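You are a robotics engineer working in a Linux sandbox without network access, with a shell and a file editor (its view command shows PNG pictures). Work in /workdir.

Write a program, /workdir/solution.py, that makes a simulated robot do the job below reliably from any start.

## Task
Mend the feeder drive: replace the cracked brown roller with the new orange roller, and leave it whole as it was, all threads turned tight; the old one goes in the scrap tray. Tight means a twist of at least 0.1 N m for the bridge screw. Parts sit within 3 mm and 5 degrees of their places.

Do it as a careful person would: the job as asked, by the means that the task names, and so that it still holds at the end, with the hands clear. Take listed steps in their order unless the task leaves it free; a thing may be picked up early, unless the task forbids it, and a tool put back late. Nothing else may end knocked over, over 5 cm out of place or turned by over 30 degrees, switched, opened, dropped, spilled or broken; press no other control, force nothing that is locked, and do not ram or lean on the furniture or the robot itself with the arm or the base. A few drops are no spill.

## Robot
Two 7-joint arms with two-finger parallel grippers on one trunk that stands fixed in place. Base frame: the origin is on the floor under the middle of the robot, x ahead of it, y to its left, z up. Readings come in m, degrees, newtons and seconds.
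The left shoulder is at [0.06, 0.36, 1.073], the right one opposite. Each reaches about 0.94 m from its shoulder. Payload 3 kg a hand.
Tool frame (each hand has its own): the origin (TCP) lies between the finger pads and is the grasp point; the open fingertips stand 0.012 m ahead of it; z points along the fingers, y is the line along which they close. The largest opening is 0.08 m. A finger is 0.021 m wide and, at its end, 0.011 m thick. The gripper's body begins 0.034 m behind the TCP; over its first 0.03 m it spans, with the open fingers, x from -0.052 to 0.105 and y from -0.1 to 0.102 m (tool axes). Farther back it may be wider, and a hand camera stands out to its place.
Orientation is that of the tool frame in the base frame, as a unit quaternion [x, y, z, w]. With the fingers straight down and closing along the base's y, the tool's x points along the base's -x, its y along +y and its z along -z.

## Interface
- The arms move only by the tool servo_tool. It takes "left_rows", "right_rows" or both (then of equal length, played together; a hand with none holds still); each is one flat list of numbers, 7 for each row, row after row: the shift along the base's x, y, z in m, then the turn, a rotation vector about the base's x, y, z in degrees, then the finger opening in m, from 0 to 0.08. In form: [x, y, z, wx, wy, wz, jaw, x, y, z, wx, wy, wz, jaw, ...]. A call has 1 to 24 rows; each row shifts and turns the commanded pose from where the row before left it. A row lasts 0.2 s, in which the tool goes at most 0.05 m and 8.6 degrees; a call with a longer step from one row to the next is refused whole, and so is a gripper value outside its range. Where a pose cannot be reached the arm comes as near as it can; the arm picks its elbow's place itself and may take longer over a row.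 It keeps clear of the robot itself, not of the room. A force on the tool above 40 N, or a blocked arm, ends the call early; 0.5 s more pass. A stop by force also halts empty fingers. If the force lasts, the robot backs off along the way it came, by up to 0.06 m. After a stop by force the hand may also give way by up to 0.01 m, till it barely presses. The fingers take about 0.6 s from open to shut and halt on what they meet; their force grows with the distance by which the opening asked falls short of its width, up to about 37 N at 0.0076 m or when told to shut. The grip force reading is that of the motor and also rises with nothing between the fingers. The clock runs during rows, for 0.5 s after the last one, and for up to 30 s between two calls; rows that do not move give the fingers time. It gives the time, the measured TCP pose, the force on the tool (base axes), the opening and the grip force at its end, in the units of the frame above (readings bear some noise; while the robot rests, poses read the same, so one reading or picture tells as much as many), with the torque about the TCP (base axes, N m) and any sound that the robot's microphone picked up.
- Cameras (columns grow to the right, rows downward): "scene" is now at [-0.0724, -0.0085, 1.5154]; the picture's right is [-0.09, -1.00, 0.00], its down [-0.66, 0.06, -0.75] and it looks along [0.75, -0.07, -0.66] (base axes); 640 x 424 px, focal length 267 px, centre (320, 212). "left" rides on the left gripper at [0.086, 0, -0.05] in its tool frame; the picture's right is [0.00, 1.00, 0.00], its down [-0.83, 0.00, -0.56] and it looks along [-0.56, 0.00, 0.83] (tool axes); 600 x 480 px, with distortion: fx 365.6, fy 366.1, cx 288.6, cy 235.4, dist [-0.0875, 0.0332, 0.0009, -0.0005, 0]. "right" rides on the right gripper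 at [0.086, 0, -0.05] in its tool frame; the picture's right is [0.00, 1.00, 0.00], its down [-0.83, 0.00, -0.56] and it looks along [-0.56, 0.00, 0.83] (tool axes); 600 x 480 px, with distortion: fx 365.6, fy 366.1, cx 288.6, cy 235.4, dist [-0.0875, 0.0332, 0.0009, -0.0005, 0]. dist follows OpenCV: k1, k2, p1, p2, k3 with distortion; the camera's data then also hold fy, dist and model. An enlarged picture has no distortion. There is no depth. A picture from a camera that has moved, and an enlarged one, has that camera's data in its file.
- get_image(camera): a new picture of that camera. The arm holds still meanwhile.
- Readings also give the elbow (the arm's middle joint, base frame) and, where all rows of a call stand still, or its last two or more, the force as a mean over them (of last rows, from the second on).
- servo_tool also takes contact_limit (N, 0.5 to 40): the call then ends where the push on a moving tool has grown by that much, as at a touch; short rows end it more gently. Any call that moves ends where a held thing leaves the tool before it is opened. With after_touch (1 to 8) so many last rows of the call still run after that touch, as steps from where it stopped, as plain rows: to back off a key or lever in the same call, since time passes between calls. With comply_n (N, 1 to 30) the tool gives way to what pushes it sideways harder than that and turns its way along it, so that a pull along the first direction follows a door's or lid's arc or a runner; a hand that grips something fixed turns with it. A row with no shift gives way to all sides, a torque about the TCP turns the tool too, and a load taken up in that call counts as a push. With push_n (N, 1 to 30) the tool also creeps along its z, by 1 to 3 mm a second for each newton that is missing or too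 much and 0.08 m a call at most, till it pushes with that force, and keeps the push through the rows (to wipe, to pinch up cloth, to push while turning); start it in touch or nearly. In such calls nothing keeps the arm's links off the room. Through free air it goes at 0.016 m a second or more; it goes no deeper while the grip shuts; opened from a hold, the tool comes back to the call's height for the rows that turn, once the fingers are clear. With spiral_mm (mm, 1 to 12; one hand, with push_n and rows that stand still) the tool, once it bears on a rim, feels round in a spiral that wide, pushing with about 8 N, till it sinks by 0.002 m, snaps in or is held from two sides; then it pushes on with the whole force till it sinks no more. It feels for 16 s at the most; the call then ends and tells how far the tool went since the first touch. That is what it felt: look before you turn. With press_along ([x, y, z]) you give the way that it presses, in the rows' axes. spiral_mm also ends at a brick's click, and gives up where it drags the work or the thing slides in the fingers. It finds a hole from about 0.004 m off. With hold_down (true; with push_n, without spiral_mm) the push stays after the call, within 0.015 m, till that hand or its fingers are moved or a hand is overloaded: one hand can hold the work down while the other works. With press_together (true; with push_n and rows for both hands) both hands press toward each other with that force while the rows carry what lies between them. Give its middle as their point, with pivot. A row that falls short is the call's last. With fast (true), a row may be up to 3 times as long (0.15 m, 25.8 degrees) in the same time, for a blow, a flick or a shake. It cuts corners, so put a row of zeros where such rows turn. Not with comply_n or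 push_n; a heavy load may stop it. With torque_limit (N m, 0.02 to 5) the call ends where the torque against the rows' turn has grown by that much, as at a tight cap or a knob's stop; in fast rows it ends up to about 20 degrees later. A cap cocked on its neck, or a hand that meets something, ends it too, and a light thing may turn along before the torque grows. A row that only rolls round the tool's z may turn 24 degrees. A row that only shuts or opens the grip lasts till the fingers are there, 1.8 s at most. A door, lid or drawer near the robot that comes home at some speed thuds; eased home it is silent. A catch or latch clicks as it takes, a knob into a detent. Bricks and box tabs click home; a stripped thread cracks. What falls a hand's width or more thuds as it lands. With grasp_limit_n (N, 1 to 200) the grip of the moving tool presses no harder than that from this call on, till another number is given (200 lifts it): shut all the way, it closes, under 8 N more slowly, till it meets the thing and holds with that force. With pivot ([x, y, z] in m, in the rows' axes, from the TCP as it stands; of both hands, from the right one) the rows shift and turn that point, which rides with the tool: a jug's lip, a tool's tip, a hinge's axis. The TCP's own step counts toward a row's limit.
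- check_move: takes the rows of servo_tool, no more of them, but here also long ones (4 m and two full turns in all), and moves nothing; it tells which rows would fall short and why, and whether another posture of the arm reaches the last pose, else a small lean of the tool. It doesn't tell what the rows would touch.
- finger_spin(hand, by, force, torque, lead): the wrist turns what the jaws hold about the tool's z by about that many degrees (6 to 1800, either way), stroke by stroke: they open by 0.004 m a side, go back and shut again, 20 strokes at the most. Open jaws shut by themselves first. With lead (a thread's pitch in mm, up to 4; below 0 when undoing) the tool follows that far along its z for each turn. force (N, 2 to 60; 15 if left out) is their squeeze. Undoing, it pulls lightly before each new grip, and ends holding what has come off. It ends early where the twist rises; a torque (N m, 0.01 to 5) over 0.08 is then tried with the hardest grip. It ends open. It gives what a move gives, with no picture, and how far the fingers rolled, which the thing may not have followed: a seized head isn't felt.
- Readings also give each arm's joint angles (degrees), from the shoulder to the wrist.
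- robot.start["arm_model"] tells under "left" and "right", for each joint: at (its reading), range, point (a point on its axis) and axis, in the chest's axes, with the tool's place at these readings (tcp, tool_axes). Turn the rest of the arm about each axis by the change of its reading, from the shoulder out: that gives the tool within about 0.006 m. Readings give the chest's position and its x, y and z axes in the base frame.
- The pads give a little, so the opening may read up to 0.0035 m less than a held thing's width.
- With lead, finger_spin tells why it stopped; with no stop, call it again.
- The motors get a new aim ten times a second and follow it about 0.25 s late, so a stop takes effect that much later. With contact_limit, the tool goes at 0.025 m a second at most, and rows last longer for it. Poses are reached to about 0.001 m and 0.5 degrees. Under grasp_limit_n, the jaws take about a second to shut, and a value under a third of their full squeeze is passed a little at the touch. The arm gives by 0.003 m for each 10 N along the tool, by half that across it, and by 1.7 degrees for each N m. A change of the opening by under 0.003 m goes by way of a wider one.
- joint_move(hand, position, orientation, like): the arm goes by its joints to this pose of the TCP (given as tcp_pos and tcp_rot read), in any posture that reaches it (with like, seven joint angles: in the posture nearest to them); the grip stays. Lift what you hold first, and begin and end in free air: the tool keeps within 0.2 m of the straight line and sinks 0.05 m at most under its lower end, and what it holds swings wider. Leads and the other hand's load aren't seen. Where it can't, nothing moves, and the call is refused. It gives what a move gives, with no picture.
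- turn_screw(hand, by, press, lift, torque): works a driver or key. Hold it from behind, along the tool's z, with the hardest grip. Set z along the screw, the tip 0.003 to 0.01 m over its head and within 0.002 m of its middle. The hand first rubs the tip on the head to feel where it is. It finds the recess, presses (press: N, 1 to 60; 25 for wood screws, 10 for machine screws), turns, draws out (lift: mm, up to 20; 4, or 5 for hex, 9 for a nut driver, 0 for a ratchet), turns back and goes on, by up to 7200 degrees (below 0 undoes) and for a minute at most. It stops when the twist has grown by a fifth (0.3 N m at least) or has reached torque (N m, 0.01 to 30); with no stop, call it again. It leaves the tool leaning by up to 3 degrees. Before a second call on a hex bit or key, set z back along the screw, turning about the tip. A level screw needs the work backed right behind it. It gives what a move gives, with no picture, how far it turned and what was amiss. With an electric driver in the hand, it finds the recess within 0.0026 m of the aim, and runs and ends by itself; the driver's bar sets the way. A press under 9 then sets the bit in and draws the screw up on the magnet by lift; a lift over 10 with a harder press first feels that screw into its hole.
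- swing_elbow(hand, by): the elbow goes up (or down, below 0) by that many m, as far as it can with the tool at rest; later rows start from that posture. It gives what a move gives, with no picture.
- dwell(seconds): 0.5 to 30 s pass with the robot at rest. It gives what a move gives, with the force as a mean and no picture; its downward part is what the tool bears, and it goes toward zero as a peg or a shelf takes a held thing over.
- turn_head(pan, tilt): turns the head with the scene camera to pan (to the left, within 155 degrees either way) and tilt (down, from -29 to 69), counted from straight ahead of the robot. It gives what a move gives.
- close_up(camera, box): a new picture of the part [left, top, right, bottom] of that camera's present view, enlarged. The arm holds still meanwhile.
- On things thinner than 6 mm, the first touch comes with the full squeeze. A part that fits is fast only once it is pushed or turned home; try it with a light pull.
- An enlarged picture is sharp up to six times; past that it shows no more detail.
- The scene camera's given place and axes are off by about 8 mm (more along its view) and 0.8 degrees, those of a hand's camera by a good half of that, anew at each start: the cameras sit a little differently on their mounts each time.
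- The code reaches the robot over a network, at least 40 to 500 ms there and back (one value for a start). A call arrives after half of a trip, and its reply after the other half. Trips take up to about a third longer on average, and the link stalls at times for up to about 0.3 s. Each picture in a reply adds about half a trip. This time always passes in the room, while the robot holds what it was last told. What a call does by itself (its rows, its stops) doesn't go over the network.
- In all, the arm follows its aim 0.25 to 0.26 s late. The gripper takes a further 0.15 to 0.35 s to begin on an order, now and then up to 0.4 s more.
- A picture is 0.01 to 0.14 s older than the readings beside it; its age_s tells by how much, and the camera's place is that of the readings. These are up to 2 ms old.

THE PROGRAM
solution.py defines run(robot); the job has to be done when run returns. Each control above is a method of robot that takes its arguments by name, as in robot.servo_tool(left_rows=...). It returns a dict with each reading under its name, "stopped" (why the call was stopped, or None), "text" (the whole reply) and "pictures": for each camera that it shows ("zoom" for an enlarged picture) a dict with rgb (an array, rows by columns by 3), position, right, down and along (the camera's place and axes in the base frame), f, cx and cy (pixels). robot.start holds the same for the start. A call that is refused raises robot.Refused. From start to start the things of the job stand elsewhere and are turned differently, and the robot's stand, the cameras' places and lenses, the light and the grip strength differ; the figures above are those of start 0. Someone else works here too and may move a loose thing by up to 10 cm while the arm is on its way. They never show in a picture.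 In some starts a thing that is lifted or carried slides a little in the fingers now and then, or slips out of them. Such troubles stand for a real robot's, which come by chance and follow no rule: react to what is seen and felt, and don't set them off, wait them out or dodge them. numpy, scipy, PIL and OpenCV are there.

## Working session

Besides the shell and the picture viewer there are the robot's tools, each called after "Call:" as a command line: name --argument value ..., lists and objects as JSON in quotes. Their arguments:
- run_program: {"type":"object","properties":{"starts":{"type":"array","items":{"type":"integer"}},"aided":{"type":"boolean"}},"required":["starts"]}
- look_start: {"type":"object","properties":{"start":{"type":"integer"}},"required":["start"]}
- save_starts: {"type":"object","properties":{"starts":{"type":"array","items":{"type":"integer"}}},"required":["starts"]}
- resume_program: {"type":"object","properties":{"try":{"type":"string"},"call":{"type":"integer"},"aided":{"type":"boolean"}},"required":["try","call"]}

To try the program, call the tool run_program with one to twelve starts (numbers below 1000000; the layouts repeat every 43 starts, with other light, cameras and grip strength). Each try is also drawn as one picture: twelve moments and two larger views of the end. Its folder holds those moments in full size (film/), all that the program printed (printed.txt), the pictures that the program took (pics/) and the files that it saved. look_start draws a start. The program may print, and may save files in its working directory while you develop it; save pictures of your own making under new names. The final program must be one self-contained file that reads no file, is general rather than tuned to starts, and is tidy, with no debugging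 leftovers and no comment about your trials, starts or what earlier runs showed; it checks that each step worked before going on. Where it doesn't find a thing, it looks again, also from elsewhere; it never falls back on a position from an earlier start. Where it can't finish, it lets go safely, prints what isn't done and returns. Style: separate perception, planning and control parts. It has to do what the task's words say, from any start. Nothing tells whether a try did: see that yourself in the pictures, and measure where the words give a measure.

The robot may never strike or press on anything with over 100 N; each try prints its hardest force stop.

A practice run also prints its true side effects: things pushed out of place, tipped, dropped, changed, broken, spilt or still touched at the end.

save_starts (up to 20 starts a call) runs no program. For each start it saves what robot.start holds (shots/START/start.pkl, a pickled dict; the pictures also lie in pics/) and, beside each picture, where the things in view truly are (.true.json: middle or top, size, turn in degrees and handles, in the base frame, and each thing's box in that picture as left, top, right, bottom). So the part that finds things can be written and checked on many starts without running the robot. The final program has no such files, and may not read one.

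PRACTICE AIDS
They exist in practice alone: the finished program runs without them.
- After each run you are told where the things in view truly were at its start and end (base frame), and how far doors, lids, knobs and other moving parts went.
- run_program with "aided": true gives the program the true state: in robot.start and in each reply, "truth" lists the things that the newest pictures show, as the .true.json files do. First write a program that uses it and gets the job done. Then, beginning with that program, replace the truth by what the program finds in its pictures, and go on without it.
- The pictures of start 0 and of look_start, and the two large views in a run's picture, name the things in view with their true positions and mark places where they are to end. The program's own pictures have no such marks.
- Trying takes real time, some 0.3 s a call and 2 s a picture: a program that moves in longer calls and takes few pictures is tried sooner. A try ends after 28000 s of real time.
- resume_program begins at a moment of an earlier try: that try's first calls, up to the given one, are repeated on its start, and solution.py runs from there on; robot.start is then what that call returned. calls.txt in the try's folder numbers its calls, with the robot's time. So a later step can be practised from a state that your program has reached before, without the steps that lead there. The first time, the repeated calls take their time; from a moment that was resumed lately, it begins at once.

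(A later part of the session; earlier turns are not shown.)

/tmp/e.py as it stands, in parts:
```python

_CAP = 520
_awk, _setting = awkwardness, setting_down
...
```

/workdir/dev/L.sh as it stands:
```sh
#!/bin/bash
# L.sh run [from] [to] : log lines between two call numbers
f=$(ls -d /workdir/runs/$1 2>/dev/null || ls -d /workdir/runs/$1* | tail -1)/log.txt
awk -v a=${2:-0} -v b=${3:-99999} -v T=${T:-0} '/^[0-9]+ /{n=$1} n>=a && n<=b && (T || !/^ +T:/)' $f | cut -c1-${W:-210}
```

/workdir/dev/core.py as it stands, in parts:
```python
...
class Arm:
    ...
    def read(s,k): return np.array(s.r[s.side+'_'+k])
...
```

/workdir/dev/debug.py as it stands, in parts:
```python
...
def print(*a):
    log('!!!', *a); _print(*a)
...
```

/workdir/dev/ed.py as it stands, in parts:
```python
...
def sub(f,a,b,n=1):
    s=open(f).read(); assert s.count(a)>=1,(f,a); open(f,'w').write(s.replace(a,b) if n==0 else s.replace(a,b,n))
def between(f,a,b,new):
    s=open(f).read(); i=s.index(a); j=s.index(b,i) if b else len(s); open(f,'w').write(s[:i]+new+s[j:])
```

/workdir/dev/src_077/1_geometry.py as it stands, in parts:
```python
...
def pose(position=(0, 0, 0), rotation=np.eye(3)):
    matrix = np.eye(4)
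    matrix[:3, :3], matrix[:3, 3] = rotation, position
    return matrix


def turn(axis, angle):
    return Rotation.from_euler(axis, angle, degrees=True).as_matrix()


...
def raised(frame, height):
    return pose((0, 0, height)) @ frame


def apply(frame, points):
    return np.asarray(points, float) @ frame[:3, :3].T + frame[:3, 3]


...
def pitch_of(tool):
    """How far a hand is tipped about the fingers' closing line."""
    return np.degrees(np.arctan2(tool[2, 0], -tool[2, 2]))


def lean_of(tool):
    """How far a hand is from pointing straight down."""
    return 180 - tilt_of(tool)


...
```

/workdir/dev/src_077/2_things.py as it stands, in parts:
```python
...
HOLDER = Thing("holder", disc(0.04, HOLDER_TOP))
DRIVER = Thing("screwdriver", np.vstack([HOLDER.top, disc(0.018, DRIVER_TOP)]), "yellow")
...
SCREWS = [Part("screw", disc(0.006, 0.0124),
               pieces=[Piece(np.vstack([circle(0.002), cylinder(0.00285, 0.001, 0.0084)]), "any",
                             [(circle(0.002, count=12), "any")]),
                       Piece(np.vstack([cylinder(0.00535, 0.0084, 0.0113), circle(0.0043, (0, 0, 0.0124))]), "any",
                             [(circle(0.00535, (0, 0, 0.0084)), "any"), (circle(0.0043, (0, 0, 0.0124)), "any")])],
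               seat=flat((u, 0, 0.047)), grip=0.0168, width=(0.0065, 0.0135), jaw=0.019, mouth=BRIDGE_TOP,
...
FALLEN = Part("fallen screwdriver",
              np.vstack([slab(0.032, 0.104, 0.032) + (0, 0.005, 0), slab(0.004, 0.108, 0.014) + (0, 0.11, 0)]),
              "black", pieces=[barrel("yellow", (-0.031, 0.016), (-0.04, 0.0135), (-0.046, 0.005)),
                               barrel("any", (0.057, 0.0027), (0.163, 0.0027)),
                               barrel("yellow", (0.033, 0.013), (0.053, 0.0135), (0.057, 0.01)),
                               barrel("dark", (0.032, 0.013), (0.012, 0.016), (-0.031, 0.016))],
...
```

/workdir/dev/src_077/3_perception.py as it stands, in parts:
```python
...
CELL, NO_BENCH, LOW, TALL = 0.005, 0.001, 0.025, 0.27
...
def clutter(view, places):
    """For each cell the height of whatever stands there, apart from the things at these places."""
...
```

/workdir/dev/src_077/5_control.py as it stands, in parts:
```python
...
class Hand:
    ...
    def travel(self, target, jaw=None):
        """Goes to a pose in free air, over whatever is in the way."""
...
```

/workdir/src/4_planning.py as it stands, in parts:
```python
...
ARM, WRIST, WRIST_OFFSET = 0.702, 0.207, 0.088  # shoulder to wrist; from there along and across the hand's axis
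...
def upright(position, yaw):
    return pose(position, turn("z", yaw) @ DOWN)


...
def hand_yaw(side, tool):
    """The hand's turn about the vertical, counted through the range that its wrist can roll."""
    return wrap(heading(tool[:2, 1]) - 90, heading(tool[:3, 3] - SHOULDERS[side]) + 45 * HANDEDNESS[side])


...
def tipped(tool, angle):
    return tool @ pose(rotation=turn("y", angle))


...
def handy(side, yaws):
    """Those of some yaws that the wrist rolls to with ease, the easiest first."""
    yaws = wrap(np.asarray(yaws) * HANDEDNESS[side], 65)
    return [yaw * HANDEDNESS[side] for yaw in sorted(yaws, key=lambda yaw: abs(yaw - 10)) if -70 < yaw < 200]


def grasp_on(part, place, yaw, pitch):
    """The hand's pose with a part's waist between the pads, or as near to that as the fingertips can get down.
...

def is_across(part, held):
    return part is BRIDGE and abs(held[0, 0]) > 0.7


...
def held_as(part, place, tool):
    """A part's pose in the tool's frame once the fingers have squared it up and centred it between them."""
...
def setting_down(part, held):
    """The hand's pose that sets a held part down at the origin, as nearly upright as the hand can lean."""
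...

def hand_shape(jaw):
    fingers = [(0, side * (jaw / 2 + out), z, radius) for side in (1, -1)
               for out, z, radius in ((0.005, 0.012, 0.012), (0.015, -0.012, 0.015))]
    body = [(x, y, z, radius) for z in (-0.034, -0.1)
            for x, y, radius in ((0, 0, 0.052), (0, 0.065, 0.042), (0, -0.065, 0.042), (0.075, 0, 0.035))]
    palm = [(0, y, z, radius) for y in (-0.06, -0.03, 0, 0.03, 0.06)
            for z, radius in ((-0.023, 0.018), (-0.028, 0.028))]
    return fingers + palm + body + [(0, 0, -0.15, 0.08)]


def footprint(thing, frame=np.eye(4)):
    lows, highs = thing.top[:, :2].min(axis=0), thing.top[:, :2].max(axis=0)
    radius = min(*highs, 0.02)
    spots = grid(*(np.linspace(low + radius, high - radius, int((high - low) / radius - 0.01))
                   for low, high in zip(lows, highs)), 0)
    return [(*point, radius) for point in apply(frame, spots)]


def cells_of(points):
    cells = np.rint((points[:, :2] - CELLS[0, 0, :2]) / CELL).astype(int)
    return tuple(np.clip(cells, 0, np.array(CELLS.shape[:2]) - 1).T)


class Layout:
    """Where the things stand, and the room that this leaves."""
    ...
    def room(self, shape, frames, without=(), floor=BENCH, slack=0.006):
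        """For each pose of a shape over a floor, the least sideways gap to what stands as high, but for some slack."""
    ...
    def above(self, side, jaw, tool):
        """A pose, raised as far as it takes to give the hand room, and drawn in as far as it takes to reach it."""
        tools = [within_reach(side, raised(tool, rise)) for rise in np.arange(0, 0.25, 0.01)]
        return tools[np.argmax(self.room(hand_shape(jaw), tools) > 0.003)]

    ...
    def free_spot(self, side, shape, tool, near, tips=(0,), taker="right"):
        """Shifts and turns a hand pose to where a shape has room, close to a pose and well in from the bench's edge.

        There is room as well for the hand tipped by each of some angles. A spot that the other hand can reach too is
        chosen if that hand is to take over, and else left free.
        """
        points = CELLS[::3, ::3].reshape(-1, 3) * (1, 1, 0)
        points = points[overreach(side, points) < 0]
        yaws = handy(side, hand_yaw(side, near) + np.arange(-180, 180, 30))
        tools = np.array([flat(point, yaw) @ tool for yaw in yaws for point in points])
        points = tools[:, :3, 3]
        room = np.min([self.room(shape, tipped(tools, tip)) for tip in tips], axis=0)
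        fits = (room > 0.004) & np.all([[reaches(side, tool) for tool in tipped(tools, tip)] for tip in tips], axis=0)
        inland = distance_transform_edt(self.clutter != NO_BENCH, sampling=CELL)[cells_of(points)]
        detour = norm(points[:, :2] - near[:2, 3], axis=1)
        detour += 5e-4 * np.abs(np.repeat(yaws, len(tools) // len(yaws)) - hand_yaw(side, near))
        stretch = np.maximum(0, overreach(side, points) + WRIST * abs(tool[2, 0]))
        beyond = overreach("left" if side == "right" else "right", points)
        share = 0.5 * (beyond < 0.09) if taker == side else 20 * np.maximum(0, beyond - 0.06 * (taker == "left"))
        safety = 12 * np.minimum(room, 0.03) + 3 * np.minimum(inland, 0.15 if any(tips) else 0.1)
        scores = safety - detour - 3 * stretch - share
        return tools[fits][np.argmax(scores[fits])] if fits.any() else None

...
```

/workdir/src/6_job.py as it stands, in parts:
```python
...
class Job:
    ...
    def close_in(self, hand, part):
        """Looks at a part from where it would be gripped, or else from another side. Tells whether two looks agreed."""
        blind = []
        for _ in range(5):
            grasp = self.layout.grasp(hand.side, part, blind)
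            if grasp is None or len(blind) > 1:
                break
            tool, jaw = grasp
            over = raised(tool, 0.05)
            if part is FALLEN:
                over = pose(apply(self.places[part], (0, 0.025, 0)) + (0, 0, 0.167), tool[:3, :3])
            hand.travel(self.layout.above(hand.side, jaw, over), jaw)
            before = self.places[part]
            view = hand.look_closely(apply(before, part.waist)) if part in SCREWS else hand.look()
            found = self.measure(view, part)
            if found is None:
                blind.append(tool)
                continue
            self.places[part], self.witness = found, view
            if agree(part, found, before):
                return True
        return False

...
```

```bash
cd /workdir; W=420 dev/L.sh 079_start93 69 73; W=520 dev/L.sh 079_start93 149 156; W=200 dev/L.sh 079_start93 122 128;  W=200 dev/L.sh 079_start93 134 140
```

```text
69 close_up right find.close_in
      fit fit_part [ 750.1 -166.9  751.3] y-0.9/0.0 q0.66 d [0.1 3.1 1. ]
      fit fit_part [ 749.8 -166.5  751.7] y8.7/0.0 q0.70 d [-0.3  0.3  0.4]
!!! tilt 0 call 69
70 r grab.travel t144 [ 748.4 -166.7  810.2] y45/16.3 F [0.6, 0.4, 1.0] Mz 0.01 g 0.0282 j11,47,8 
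71 r grab.travel t148 [ 749.8 -165.8  781.5] y135/31.7 F [-0.2, 0.3, -0.3] Mz 0.0 g 0.0282 j12,50,9 
72 r grab.feel t150 [ 750.4 -166.7  765.6] y135/31.7 F [0.0, -1.3, -0.3] Mz 0.06 g 0.0282 j12,52,8 stopped in row 7 (right hand): touch
!!! Trying to cycle: something is in the way of the screw
73 l recover.withdraw.grip t151 [ 447.6  452.4 1080.2] y-0/0.1 F [0.7, -0.1, 0.4] Mz 0.0 g 0.08 j-6,-27,-7 
149 r grab.travel t330 [ 696.7 -470.7  785.4] y15/32.1 F [0.6, 0.1, 0.3] Mz -0.02 g 0.0284 j-35,45,31 
150 r grab.feel t332 [ 697.1 -472.3  760.6] y15/32.1 F [0.7, 0.6, -0.2] Mz -0.03 g 0.0284 j-37,49,33 
151 r grab.grip t333 [ 697.  -472.3  761. ] y15/32.1 F [0.2, -0.2, 1.4] Mz -0.03 g 0.0036 j-37,49,33 
152 r grab.feel t335 [ 698.4 -471.4  771.9] y15/32.1 F [0.7, -0.4, 0.0] Mz -0.01 g 0.0036 j-36,47,32 
!!!    gap 0.0036 pitch -32
153 r lay_down.travel t339 [ 692.1 -464.5  781.7] y15/32.0 F [0.1, -0.6, 0.2] Mz 0.0 g 0.0036 j10,61,-25 
154 r lay_down.feel t341 [ 687.  -467.3  784.6] y15/31.3 F [-0.2, 0.5, 0.2] Mz 0.0 g 0.0036 j11,59,-25 the right forearm leant on something, up to 46 N | hardest press of base, trunk or arm so far: 46 N | stopped in row 5 (right hand): the arm was blocked (forearm on something outside); the commanded pose is now the measured one
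!!! Trying to cycle: something is in the way of the screw
155 l recover.withdraw.grip t342 [ 448.1  451.9 1080.2] y-0/0.1 F [0.5, -0.3, -0.9] Mz 0.02 g 0.08 j-6,-27,-7 hardest press of base, trunk or arm so far: 46 N
156 r recover.withdraw t344 [ 685.7 -465.9  832.5] y15/31.4 F [-0.6, -0.1, 0.1] Mz 0.01 g 0.0036 j12,54,-26 hardest press of base, trunk or arm so far: 46 N
122 close_up right find.close_in
      fit fit_part [ 682.1 -459.2  744.2] y7.2/0.0 q0.78 d [ 1.4 -0.2  2.1]
      fit fit_part [ 682.1 -459.2  744.3] y-3.2/0.0 q0.74 d [-0.  -0.   0.1]
!!! tilt 180 call 122
123 r grab.travel t277 [ 684.1 -456.9  786. ] y15/31.8 F [-0.4, 0.2, 0.2] Mz 0.02 g 0.0285 j-38,44,30 
124 r grab.feel t279 [ 685.2 -457.3  760.5] y15/31.8 F [0.8, -0.3, 0.7] Mz 0.0 g 0.0285 j-38,48,30 
125 r grab.grip t281 [ 685.2 -457.4  760.6] y15/31.8 F [0.1, 0.0, 0.4] Mz 0.05 g 0.0089 j-38,48,30 
126 r grab.feel t282 [ 683.7 -457.9  772.2] y15/31.7 F [-0.1, -0.6, -0.2] Mz 0.0 g 0.0089 j-38,46,30 
!!!    gap 0.0089 pitch -32
127 r lay_down.travel t286 [ 691.1 -463.3  780.7] y15/32.1 F [-0.3, -0.2, 0.8] Mz 0.01 g 0.0034 j5,59,-16 
128 r lay_down.feel t289 [ 693.2 -463.2  755.5] y15/32.1 F [1.0, 2.3, 5.0] Mz -0.01 g 0.0034 j4,63,-15 the right forearm leant on something, up to 14 N | stopped in row 8 (right hand): touch
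134 close_up right find.close_in
      fit fit_part [ 687.1 -464.7  745.5] y-4.2/1.8 q0.75 d [-0.1 -1.1 -0.2]
      fit fit_part [ 698.1 -462.2  740.1] y-23.4/2.6 q0.55 d [10.9  3.3 -5.1]
      locate screw (array([ 689.4, -464.3,  744.6]), 'y-79/68 q0.69')
!!! tilt 68 call 134
135 r grab.travel t302 [ 684.8 -466.9  781.2] y11/32.1 F [0.5, 0.5, -0.2] Mz 0.02 g 0.0294 j4,58,-17 
136 r grab.feel t304 [ 683.2 -466.8  755.5] y11/32.1 F [-1.3, -0.3, 0.9] Mz 0.01 g 0.0293 j4,61,-16 
137 r grab.grip t306 [ 683.6 -466.6  755.4] y11/32.0 F [-0.2, 0.3, 3.0] Mz 0.0 g 0.0096 j4,61,-16 
138 r grab.feel t307 [ 682.4 -466.3  766.4] y11/32.1 F [1.1, -0.6, 0.2] Mz 0.01 g 0.0096 j4,60,-16 
!!!    gap 0.0096 pitch 32
139 r lay_down.travel t311 [ 697.  -472.4  778.2] y11/31.7 F [1.0, 0.6, 0.2] Mz -0.06 g 0.0097 j-35,45,29 
140 r lay_down.feel t313 [ 694.4 -473.7  755.3] y11/31.7 F [-0.1, -0.3, -0.1] Mz 0.01 g 0.0097 j-36,49,30 stopped in row 8 (right hand): touch
```

```bash
cd /workdir; grep -H "leant" runs/07[0-9]_*/log.txt | sed 's/runs.//; s/.log.txt//; s/ F \[[^]]*\] Mz [^ ]*//' | cut -c1-190 | head -30; grep -A8 "'at'" -m1 /dev/null; python3 - <<'E'
import pickle,glob
f=sorted(glob.glob('/workdir/shots/*/start.pkl'))[0]
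s=pickle.load(open(f,'rb')); import numpy as np
m=s['arm_model']['right']
for k,v in m.items(): print(k,np.round(v,3).tolist() if not isinstance(v,(str,dict)) else v)
E
```

```text
079_start93:128 r lay_down.feel t289 [ 693.2 -463.2  755.5] y15/32.1 g 0.0034 j4,63,-15 the right forearm leant on something, up to 14 N | stopped in row 8 (right hand): touch
079_start93:129 r lay_down.grip t290 [ 692.7 -462.7  755.7] y15/32.0 g 0.0195 j4,62,-15 the right forearm leant on something, up to 14 N
079_start93:130 r lay_down.move t291 [ 691.5 -463.3  794.9] y16/32.1 g 0.0195 j4,58,-15 the right forearm leant on something, up to 8 N
079_start93:154 r lay_down.feel t341 [ 687.  -467.3  784.6] y15/31.3 g 0.0036 j11,59,-25 the right forearm leant on something, up to 46 N | hardest press of base, trunk or arm so far: 46 N |Traceback (most recent call last):
  File "<stdin>", line 4, in <module>
KeyError: 'arm_model'
```

```bash
cd /workdir; cat > /tmp/p.py <<'E'
exec(open('dev/ed.py').read())
sub(P,'''        safety = 12 * np.minimum(room, 0.03) + 3 * np.minimum(inland, 0.15 if any(tips) else 0.1)
''','''        forearm = np.min([self.room(FOREARM, FOREARM_SHIFT @ tipped(tools, tip)) for tip in tips], axis=0)
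        safety = 12 * np.minimum(room, 0.03) + 3 * np.minimum(inland, 0.15 if any(tips) else 0.1)
        safety += 8 * abs(tool[2, 0]) * np.minimum(forearm, 0)
''')
sub(P,'''def hand_shape(jaw):''','''FOREARM = [(0, 0, -WRIST, 0.18)]  # what its end may sweep when the hand leans, once shifted toward the robot and down
FOREARM_SHIFT = pose((-WRIST_OFFSET, 0, -0.05))


def hand_shape(jaw):''')
sub(P,'''def is_across(part, held):''','''def vantage(side, part, place, tool, aslant):
    """A hand pose from which to look at a part before a grasp: over that grasp, or upright and aslant to it."""
    if part is FALLEN:
        return pose(apply(place, (0, 0.025, 0)) + (0, 0, 0.167), tool[:3, :3])
    if aslant:
        yaw = handy(side, hand_yaw(side, tool) + np.array([60, -60]))[0]
        return upright(apply(place, part.waist) + (0, 0, 0.065), yaw)
    return raised(tool, 0.05)


def is_across(part, held):''')
between(J,'''        blind = []
        for _ in range(5):''','''            hand.travel(self.layout.above(hand.side, jaw, over), jaw)''','''        blind = []
        for _ in range(6):
            grasp = self.layout.grasp(hand.side, part, blind)
            if grasp is None or len(blind) > 1 + (part in SCREWS):
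                break
            tool, jaw = grasp
            aslant = part in SCREWS and lean_of(tool) > 12 and len(blind) < 2  # a lying screw hardly shows end on
            over = vantage(hand.side, part, self.places[part], tool, aslant)
''')
E
python3 /tmp/p.py; awk 'length>120' src/*.py; sed -i 's/_CAP = 520/_CAP = 380/' /tmp/e.py; dev/b.sh /tmp/e.py; cat > /tmp/t.py <<'E'
import pickle,sys,numpy as np
src=''.join(open('/workdir/src/'+f).read() for f in ('1_geometry.py','2_things.py','3_perception.py','4_planning.py'))
exec(src)
TH={t.name:t for t in list(globals().values()) if isinstance(t,Thing)}
for run in ('079_start93','079_start75','079_start62','078_start89','078_start64'):
    meta=pickle.load(open(f'/workdir/runs/{run}/meta.pkl','rb')); k=sorted(meta)[len(meta)//2]; m=meta[k]
    L=Layout(); L.clutter=np.load(f'/workdir/runs/{run}/clutter.npy')
    for n,f in m['places'].items():
        if n in TH and n!='screw': L.places[TH[n]]=f
    part=SCREWS[0]
    place=pose((0.69,-0.2,0.7524),turn('x',180))
    tool=grasp_on(part,place,15,-32); held=held_as(part,place,tool); t=setting_down(part,held)
    shape=hand_shape(part.jaw+.01)+footprint(part,held); tips=-pitch_of(t)*np.arange(3)
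    for R in (0.0,0.18):
        FOREARM=[(0,0,-WRIST,R)]
        s=L.free_spot('right',shape,t,tool,set(tips)); print(run,R,np.round(s[:3,3],3),round(hand_yaw('right',s)), np.round(L.places.get(DRIVER,L.places.get(HOLDER))[:2,3],3), 'inland',distance_transform_edt(L.clutter != NO_BENCH, sampling=CELL)[cells_of(s[None,:3,3])])
E
python3 /tmp/t.py
```

```text
2325 solution.py
079_start93 0.0 [ 0.679 -0.545  0.756] 75 [ 0.774 -0.302] inland [0.125]
079_start93 0.18 [ 0.679 -0.545  0.756] 75 [ 0.774 -0.302] inland [0.125]
079_start75 0.0 [ 0.619 -0.35   0.756] 75 [ 0.783 -0.398] inland [0.08]
079_start75 0.18 [ 0.619 -0.35   0.756] 75 [ 0.783 -0.398] inland [0.08]
079_start62 0.0 [ 0.69  -0.466  0.756] 15 [ 0.774 -0.305] inland [0.16]
079_start62 0.18 [ 0.69  -0.474  0.756] -15 [ 0.774 -0.305] inland [0.16]
078_start89 0.0 [ 0.69  -0.466  0.756] 15 [ 0.78  -0.311] inland [0.155]
078_start89 0.18 [ 0.69  -0.474  0.756] -15 [ 0.78  -0.311] inland [0.155]
078_start64 0.0 [ 0.705 -0.466  0.756] 15 [ 0.774 -0.302] inland [0.16]
078_start64 0.18 [ 0.69  -0.474  0.756] -15 [ 0.774 -0.302] inland [0.145]
```

```bash
cd /workdir && cat dev/b.sh && awk 'length>120' src/*.py | head && dev/b.sh final && wc solution.py && python3 -c "import ast;ast.parse(open('solution.py').read())" && grep -n -i -E "debug|truth|open\(|imwrite|\.save\(|TODO|start [0-9]" solution.py | head -20; diff -r dev/src_077 src
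```

```text
#!/bin/bash
cd /workdir; cat src/[1-6]_*.py > solution.py; [ "$1" = final ] || cat dev/debug.py $1 >> solution.py; python3 -m py_compile solution.py && wc -l solution.py
2210 solution.py
  2210  12788 108594 solution.py
1944:            return self.lay_bridge_open(hand, tool)
1961:    def lay_bridge_open(self, hand, tool):
diff -r dev/src_077/4_planning.py src/4_planning.py
70c70,74
<     """The hand's pose with a part's waist between the pads, or as near to that as the fingertips can get down."""
---
>     """The hand's pose with a part's waist between the pads, or as near to that as the fingertips can get down.
> 
>     A screw that stands on its head is taken by its shank.
>     """
>     floor = part.lowest(place) + 0.003 * (part in SCREWS and is_inverted(place))
78,79c82,83
<         tool = tool @ pose((np.clip(sunk(tool, part.lowest(place)) / tool[2, 0], -0.005, 0.005), 0, 0))
<     return raised(tool, sunk(tool, part.lowest(place)))
---
>         tool = tool @ pose((np.clip(sunk(tool, floor) / tool[2, 0], -0.005, 0.005), 0, 0))
>     return raised(tool, sunk(tool, floor))
125a130,139
> def vantage(side, part, place, tool, aslant):
>     """A hand pose from which to look at a part before a grasp: over that grasp, or upright and aslant to it."""
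>     if part is FALLEN:
>         return pose(apply(place, (0, 0.025, 0)) + (0, 0, 0.167), tool[:3, :3])
>     if aslant:
>         yaw = handy(side, hand_yaw(side, tool) + np.array([60, -60]))[0]
>         return upright(apply(place, part.waist) + (0, 0, 0.065), yaw)
>     return raised(tool, 0.05)
> 
> 
159c173,174
<     return askew + 6e-4 * abs(pitch_of(tool)) + 0.0013 * max(0, min(lean_of(held), 130) - LEAN - part.steady)
---
>     lean = min(lean_of(held), 130) if part is BRIDGE else lean_of(held)
>     return askew + 6e-4 * abs(pitch_of(tool)) + 0.0013 * max(0, lean - LEAN - part.steady)
224a240,243
> FOREARM = [(0, 0, -WRIST, 0.18)]  # what its end may sweep when the hand leans, once shifted toward the robot and down
> FOREARM_SHIFT = pose((-WRIST_OFFSET, 0, -0.05))
> 
> 
373a393
>         forearm = np.min([self.room(FOREARM, FOREARM_SHIFT @ tipped(tools, tip)) for tip in tips], axis=0)
374a395
>         safety += 8 * abs(tool[2, 0]) * np.minimum(forearm, 0)
diff -r dev/src_077/6_job.py src/6_job.py
59c59
<             except (Setback, self.robot.Refused) as setback:
---
>             except (Setback, self.robot.Refused, ValueError) as setback:  # a fit to an unusable picture gives the last
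366c366
<         for _ in range(5):
---
>         for _ in range(6):
368c368
<             if grasp is None or len(blind) > 1:
---
>             if grasp is None or len(blind) > 1 + (part in SCREWS):
371,373c371,372
<             over = raised(tool, 0.05)
<             if part is FALLEN:
<                 over = pose(apply(self.places[part], (0, 0.025, 0)) + (0, 0, 0.167), tool[:3, :3])
---
>             aslant = part in SCREWS and lean_of(tool) > 12 and len(blind) < 2  # a lying screw hardly shows end on
>             over = vantage(hand.side, part, self.places[part], tool, aslant)
414c413
<         hand.check_grip(part.name, part.width if is_flat(place) and not by_plate else (0.002, jaw))
---
>         hand.check_grip(part.name, part.width if tilt_of(place) < 2.5 and not by_plate else (0.002, jaw))
```

Call:
run_program --starts '[100,103,106,109,112,115,118,121]' --aided false

```text
start 100: the program ran to its end; ended at 782 s after 406 calls; force stops 0; side effects: none; picture: runs/080_start100/film.png
truly, at the start (base frame, m): feeder drive base middle [0.715, -0.074, 0.767], turned -65.0 degrees; tape sprocket middle [0.705, -0.054, 0.772], turned -65.0 degrees; new orange roller middle [0.766, -0.238, 0.749], turned 18.0 degrees; brass spacer middle [0.724, -0.095, 0.781], turned -65.0 degrees; steel bridge middle [0.715, -0.074, 0.797], turned -65.0 degrees; bridge screw middle [0.685, -0.011, 0.789], turned -65.0 degrees; bridge screw middle [0.744, -0.138, 0.789], turned -65.0 degrees; cracked brown roller middle [0.724, -0.095, 0.768], turned -65.0 degrees; scrap top [0.8, 0.2, 0.744], turned -90.0 degrees; cross screwdriver middle [0.782, -0.355, 0.846], turned -107.0 degrees; scrap tray middle [0.8, 0.2, 0.755], turned -90.0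 degrees
truly, at the end (base frame, m): feeder drive base middle [0.713, -0.075, 0.767], turned -65.0 degrees; tape sprocket middle [0.704, -0.055, 0.772], turned -65.0 degrees; new orange roller middle [0.723, -0.095, 0.768], turned 168.0 degrees; brass spacer middle [0.723, -0.095, 0.781], turned -55.0 degrees; steel bridge middle [0.714, -0.075, 0.797], turned -65.0 degrees; bridge screw middle [0.743, -0.139, 0.789], turned -80.0 degrees; cracked brown roller middle [0.803, 0.198, 0.753], turned -139.0 degrees; scrap top [0.8, 0.2, 0.744], turned -90.0 degrees; cross screwdriver middle [0.778, -0.353, 0.846], turned -83.0 degrees
The feeder drive is mended.

start 103: the program ran to its end; ended at 1136 s after 548 calls; force stops 1, the hardest at 40 N; side effects: none; picture: runs/080_start103/film.png
truly, at the start (base frame, m): feeder drive base middle [0.804, -0.148, 0.767], turned -53.0 degrees; tape sprocket middle [0.791, -0.13, 0.772], turned -53.0 degrees; new orange roller middle [0.652, -0.268, 0.749], turned 16.0 degrees; steel bridge middle [0.804, -0.148, 0.797], turned -53.0 degrees; bridge screw middle [0.762, -0.091, 0.789], turned -53.0 degrees; bridge screw middle [0.846, -0.204, 0.789], turned -53.0 degrees; cracked brown roller middle [0.817, -0.166, 0.768], turned -53.0 degrees; scrap top [0.674, 0.109, 0.744], turned 144.0 degrees; scrap tray middle [0.674, 0.109, 0.755], turned 144.0 degrees; cross screwdriver middle [0.782, -0.305, 0.846], turned -107.0 degrees
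truly, at the end (base frame, m): feeder drive base middle [0.803, -0.148, 0.767], turned -54.0 degrees; tape sprocket middle [0.79, -0.13, 0.772], turned -54.0 degrees; new orange roller middle [0.816, -0.166, 0.768], turned 71.0 degrees; brass spacer middle [0.817, -0.166, 0.781], turned -32.0 degrees; steel bridge middle [0.803, -0.147, 0.797], turned -54.0 degrees; bridge screw middle [0.762, -0.091, 0.789], turned -97.0 degrees; bridge screw middle [0.844, -0.204, 0.789], turned 146.0 degrees; cracked brown roller middle [0.674, 0.106, 0.753], turned -84.0 degrees; scrap top [0.673, 0.108, 0.744], turned 144.0 degrees; cross screwdriver middle [0.782, -0.305, 0.846], turned -118.0 degrees
Trying to take off the bridge: something is in the way of the bridge
Trying to put in the second screw: the fingers missed the screw
The feeder drive is mended.

start 106: the program ran to its end; ended at 868 s after 478 calls; force stops 0; side effects: none; picture: runs/080_start106/film.png
truly, at the start (base frame, m): feeder drive base middle [0.746, -0.09, 0.767], turned -102.0 degrees; tape sprocket middle [0.751, -0.068, 0.772], turned -102.0 degrees; new orange roller middle [0.768, -0.287, 0.749], turned 46.0 degrees; brass spacer middle [0.741, -0.112, 0.781], turned -102.0 degrees; steel bridge middle [0.746, -0.09, 0.797], turned -102.0 degrees; bridge screw middle [0.761, -0.021, 0.789], turned -102.0 degrees; bridge screw middle [0.731, -0.158, 0.789], turned -102.0 degrees; cracked brown roller middle [0.741, -0.112, 0.768], turned -102.0 degrees; scrap top [0.85, 0.2, 0.744], turned -90.0 degrees; scrap tray middle [0.85, 0.2, 0.755], turned -90.0 degrees; cross screwdriver middle [0.832, -0.355, 0.846], turned -107.0 degrees
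truly, at the end (base frame, m): feeder drive base middle [0.744, -0.092, 0.767], turned -101.0 degrees; tape sprocket middle [0.749, -0.07, 0.772], turned -102.0 degrees; new orange roller middle [0.74, -0.114, 0.768], turned 114.0 degrees; brass spacer middle [0.74, -0.114, 0.781], turned -99.0 degrees; steel bridge middle [0.744, -0.092, 0.797], turned -102.0 degrees; bridge screw middle [0.758, -0.023, 0.789], turned -116.0 degrees; bridge screw middle [0.73, -0.161, 0.789], turned -148.0 degrees; cracked brown roller middle [0.859, 0.197, 0.753], turned -74.0 degrees; scrap top [0.851, 0.2, 0.744], turned -90.0 degrees; cross screwdriver middle [0.828, -0.353, 0.846], turned -77.0 degrees
Trying to take off the bridge: the bridge doesn't lift
The feeder drive is mended.

start 109: the program ran to its end; ended at 1098 s after 514 calls; force stops 0; side effects: none; picture: runs/080_start109/film.png
truly, at the start (base frame, m): feeder drive base middle [0.727, -0.057, 0.767], turned -66.0 degrees; tape sprocket middle [0.718, -0.037, 0.772], turned -66.0 degrees; new orange roller middle [0.729, -0.272, 0.749], turned 5.0 degrees; brass spacer middle [0.736, -0.078, 0.781], turned -66.0 degrees; steel bridge middle [0.727, -0.057, 0.797], turned -66.0 degrees; bridge screw middle [0.698, 0.007, 0.789], turned -66.0 degrees; cracked brown roller middle [0.736, -0.078, 0.768], turned -66.0 degrees; scrap top [0.85, 0.2, 0.744], turned -90.0 degrees; scrap tray middle [0.85, 0.2, 0.755], turned -90.0 degrees; cross screwdriver middle [0.832, -0.356, 0.846], turned -107.0 degrees
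truly, at the end (base frame, m): feeder drive base middle [0.726, -0.057, 0.767], turned -67.0 degrees; tape sprocket middle [0.717, -0.036, 0.772], turned -67.0 degrees; new orange roller middle [0.735, -0.077, 0.768], turned 123.0 degrees; brass spacer middle [0.735, -0.077, 0.781], turned -15.0 degrees; steel bridge middle [0.726, -0.057, 0.797], turned -67.0 degrees; bridge screw middle [0.753, -0.121, 0.789], turned 91.0 degrees; cracked brown roller middle [0.854, 0.198, 0.753], turned -142.0 degrees; scrap top [0.85, 0.199, 0.744], turned -90.0 degrees; cross screwdriver middle [0.828, -0.358, 0.846], turned -94.0 degrees
Trying to take out the first screw: the right hand was stopped on its way
Trying to take off the spacer: the spacer slipped out of the fingers
Trying to put in the first screw: the fingers missed the screw
Trying to tighten the screws: the right hand can't get where it should
The feeder drive is mended.

start 112: the program ran to its end; ended at 911 s after 454 calls; force stops 1, the hardest at 40 N; side effects: none; picture: runs/080_start112/film.png
truly, at the start (base frame, m): feeder drive base middle [0.769, 0.087, 0.767], turned -115.0 degrees; tape sprocket middle [0.778, 0.108, 0.772], turned -115.0 degrees; new orange roller middle [0.735, -0.314, 0.749], turned -60.0 degrees; brass spacer middle [0.759, 0.067, 0.781], turned -115.0 degrees; steel bridge middle [0.769, 0.087, 0.797], turned -115.0 degrees; bridge screw middle [0.798, 0.151, 0.789], turned -115.0 degrees; bridge screw middle [0.74, 0.024, 0.789], turned -115.0 degrees; cracked brown roller middle [0.759, 0.067, 0.768], turned -115.0 degrees; scrap top [0.85, 0.3, 0.744], turned -90.0 degrees; cross screwdriver middle [0.832, -0.255, 0.846], turned -107.0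 degrees
truly, at the end (base frame, m): feeder drive base middle [0.765, 0.082, 0.767], turned -115.0 degrees; tape sprocket middle [0.775, 0.102, 0.772], turned -115.0 degrees; new orange roller middle [0.756, 0.061, 0.768], turned -65.0 degrees; brass spacer middle [0.756, 0.061, 0.781], turned -109.0 degrees; steel bridge middle [0.765, 0.082, 0.797], turned -115.0 degrees; bridge screw middle [0.794, 0.145, 0.789], turned -115.0 degrees; bridge screw middle [0.736, 0.018, 0.789], turned -126.0 degrees; cracked brown roller middle [0.855, 0.297, 0.753], turned 155.0 degrees; scrap top [0.85, 0.3, 0.744], turned -90.0 degrees
The feeder drive is mended.

start 115: the program ran to its end; ended at 917 s after 431 calls; force stops 0; side effects: none; picture: runs/080_start115/film.png
truly, at the start (base frame, m): feeder drive base middle [0.67, -0.053, 0.767], turned -55.0 degrees; tape sprocket middle [0.657, -0.034, 0.772], turned -55.0 degrees; new orange roller middle [0.707, -0.273, 0.749], turned 69.0 degrees; brass spacer middle [0.682, -0.071, 0.781], turned -55.0 degrees; steel bridge middle [0.67, -0.053, 0.797], turned -55.0 degrees; bridge screw middle [0.629, 0.004, 0.789], turned -55.0 degrees; bridge screw middle [0.71, -0.11, 0.789], turned -55.0 degrees; cracked brown roller middle [0.682, -0.071, 0.768], turned -55.0 degrees; scrap top [0.8, 0.25, 0.744], turned -90.0 degrees; cross screwdriver middle [0.782, -0.306, 0.846], turned -107.0 degrees; scrap tray middle [0.8, 0.25, 0.755], turned -90.0 degrees
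truly, at the end (base frame, m): feeder drive base middle [0.669, -0.048, 0.767], turned -56.0 degrees; tape sprocket middle [0.656, -0.029, 0.772], turned -56.0 degrees; new orange roller middle [0.681, -0.067, 0.768], turned -161.0 degrees; brass spacer middle [0.681, -0.067, 0.781], turned -52.0 degrees; steel bridge middle [0.67, -0.048, 0.797], turned -56.0 degrees; bridge screw middle [0.708, -0.106, 0.789], turned -46.0 degrees; cracked brown roller middle [0.804, 0.251, 0.753], turned -131.0 degrees; scrap top [0.8, 0.25, 0.744], turned -90.0 degrees; cross screwdriver middle [0.779, -0.303, 0.846], turned -89.0 degrees
The feeder drive is mended.

start 118: the program ran to its end; ended at 1033 s after 635 calls; force stops 1, the hardest at 40 N; side effects: none; picture: runs/080_start118/film.png
truly, at the start (base frame, m): feeder drive base middle [0.691, -0.185, 0.767], turned -88.0 degrees; tape sprocket middle [0.69, -0.163, 0.772], turned -88.0 degrees; new orange roller middle [0.829, -0.28, 0.749], turned 60.0 degrees; brass spacer middle [0.692, -0.208, 0.781], turned -88.0 degrees; steel bridge middle [0.691, -0.185, 0.797], turned -88.0 degrees; bridge screw middle [0.689, -0.115, 0.789], turned -88.0 degrees; bridge screw middle [0.693, -0.255, 0.789], turned -88.0 degrees; cracked brown roller middle [0.692, -0.208, 0.768], turned -88.0 degrees; scrap top [0.8, 0.15, 0.744], turned -90.0 degrees; cross screwdriver middle [0.782, -0.405, 0.846], turned -107.0 degrees; scrap tray middle [0.8, 0.15, 0.755], turned -90.0 degrees
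truly, at the end (base frame, m): feeder drive base middle [0.691, -0.186, 0.767], turned -87.0 degrees; tape sprocket middle [0.69, -0.163, 0.772], turned -87.0 degrees; new orange roller middle [0.693, -0.209, 0.768], turned 104.0 degrees; brass spacer middle [0.693, -0.209, 0.781], turned -66.0 degrees; steel bridge middle [0.692, -0.187, 0.797], turned -86.0 degrees; bridge screw middle [0.688, -0.116, 0.789], turned -127.0 degrees; bridge screw middle [0.695, -0.256, 0.789], turned -133.0 degrees; cracked brown roller middle [0.803, 0.146, 0.753], turned -87.0 degrees; scrap top [0.8, 0.15, 0.744], turned -90.0 degrees; cross screwdriver middle [0.782, -0.408, 0.846], turned -118.0 degrees
Trying to take out the first screw: the screw doesn't lift
Trying to put on the new roller: the new roller doesn't go on its pin
Trying to put in the first screw: the screw doesn't go on its pin
The feeder drive is mended.

start 121: the program ran to its end; ended at 928 s after 456 calls; force stops 1, the hardest at 40 N; side effects: none; picture: runs/080_start121/film.png
truly, at the start (base frame, m): feeder drive base middle [0.735, -0.011, 0.767], turned -101.0 degrees; tape sprocket middle [0.739, 0.011, 0.772], turned -101.0 degrees; new orange roller middle [0.656, -0.351, 0.749], turned 30.0 degrees; brass spacer middle [0.73, -0.033, 0.781], turned -101.0 degrees; steel bridge middle [0.735, -0.011, 0.797], turned -101.0 degrees; bridge screw middle [0.748, 0.057, 0.789], turned -101.0 degrees; bridge screw middle [0.721, -0.08, 0.789], turned -101.0 degrees; cracked brown roller middle [0.73, -0.033, 0.768], turned -101.0 degrees; scrap top [0.8, 0.2, 0.744], turned -90.0 degrees; cross screwdriver middle [0.782, -0.355, 0.846], turned -107.0 degrees; scrap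 tray middle [0.8, 0.2, 0.755], turned -90.0 degrees
truly, at the end (base frame, m): feeder drive base middle [0.733, -0.012, 0.767], turned -102.0 degrees; tape sprocket middle [0.738, 0.01, 0.772], turned -102.0 degrees; new orange roller middle [0.729, -0.033, 0.768], turned 68.0 degrees; brass spacer middle [0.728, -0.033, 0.781], turned -79.0 degrees; steel bridge middle [0.733, -0.012, 0.797], turned -103.0 degrees; bridge screw middle [0.718, -0.08, 0.789], turned -120.0 degrees; cracked brown roller middle [0.803, 0.198, 0.753], turned -12.0 degrees; scrap top [0.8, 0.2, 0.744], turned -90.0 degrees; cross screwdriver middle [0.779, -0.358, 0.846], turned -98.0 degrees
The feeder drive is mended.
```

```bash
cd /workdir && ls runs/080_start100 runs/080_start100/film && python3 -c "
from PIL import Image
for s in (100,109,112,115,121):
    im=Image.open(f'runs/080_start{s}/film.png'); print(im.size)
" && for s in 100 103 106 109 112 115 118 121; do echo == $s; grep -i turn_screw runs/080_start$s/calls.txt | tail -4 | cut -c1-260; done
```

```text
runs/080_start100:
calls.txt
film
film.png
pics
printed.txt
solution.py

runs/080_start100/film:
00_0s.png
01_35s.png
02_63s.png
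03_103s.png
04_130s.png
05_183s.png
06_235s.png
07_335s.png
08_416s.png
09_575s.png
10_674s.png
11_782s.png
(1280, 1000)
(1280, 1000)
(1280, 1000)
(1280, 1000)
(1280, 1000)
== 100
== 103
== 106
== 109
== 112
== 115
== 118
== 121
```

View /workdir/runs/080_start112/film.png

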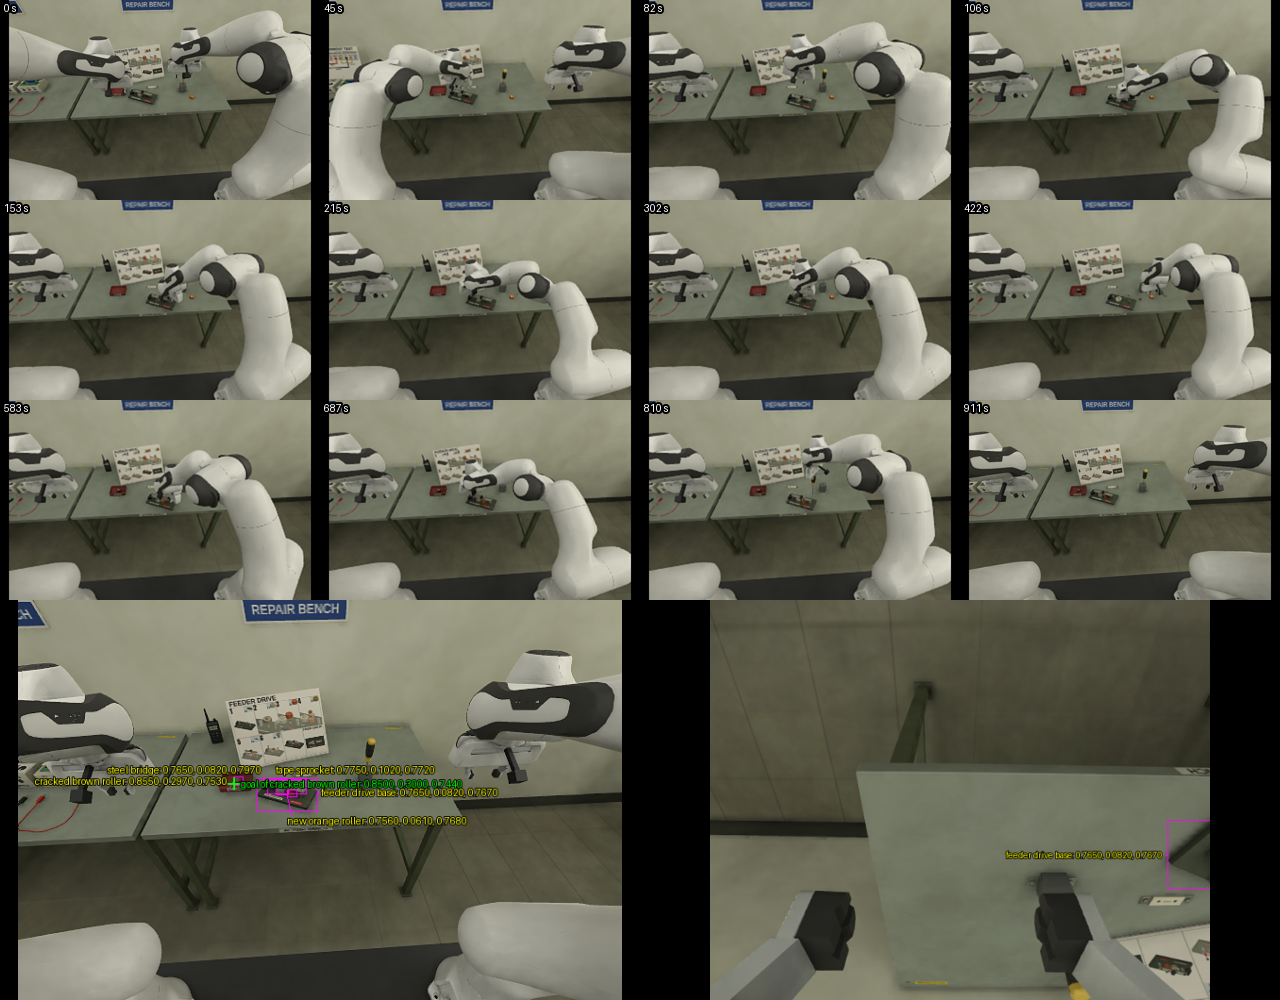

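```bash
cd /workdir && tail -25 runs/080_start100/calls.txt | cut -c1-200; ls runs/080_start100/pics | tail -12; cat runs/080_start100/printed.txt
```

```text
382 736.1 s servo_tool
383 737.9 s servo_tool
384 739.2 s servo_tool
385 740.5 s servo_tool
386 741.9 s servo_tool
387 743.1 s servo_tool
388 744.5 s servo_tool
389 750.2 s servo_tool
390 753.5 s servo_tool
391 754.7 s servo_tool
392 754.7 s close_up
393 755.7 s servo_tool
394 760.6 s servo_tool
395 760.7 s get_image
396 762.0 s servo_tool
397 767.7 s servo_tool
398 769.3 s servo_tool
399 770.6 s servo_tool
400 772.4 s servo_tool
401 772.4 s get_image
402 773.6 s servo_tool
403 774.6 s servo_tool
404 776.2 s servo_tool
405 781.6 s servo_tool
406 782.4 s servo_tool
411_right.json
411_right.png
425_zoom.json
425_zoom.png
428_right.json
428_right.png
442_zoom.json
442_zoom.png
445_right.json
445_right.png
451_right.json
451_right.png
The feeder drive is mended.
```

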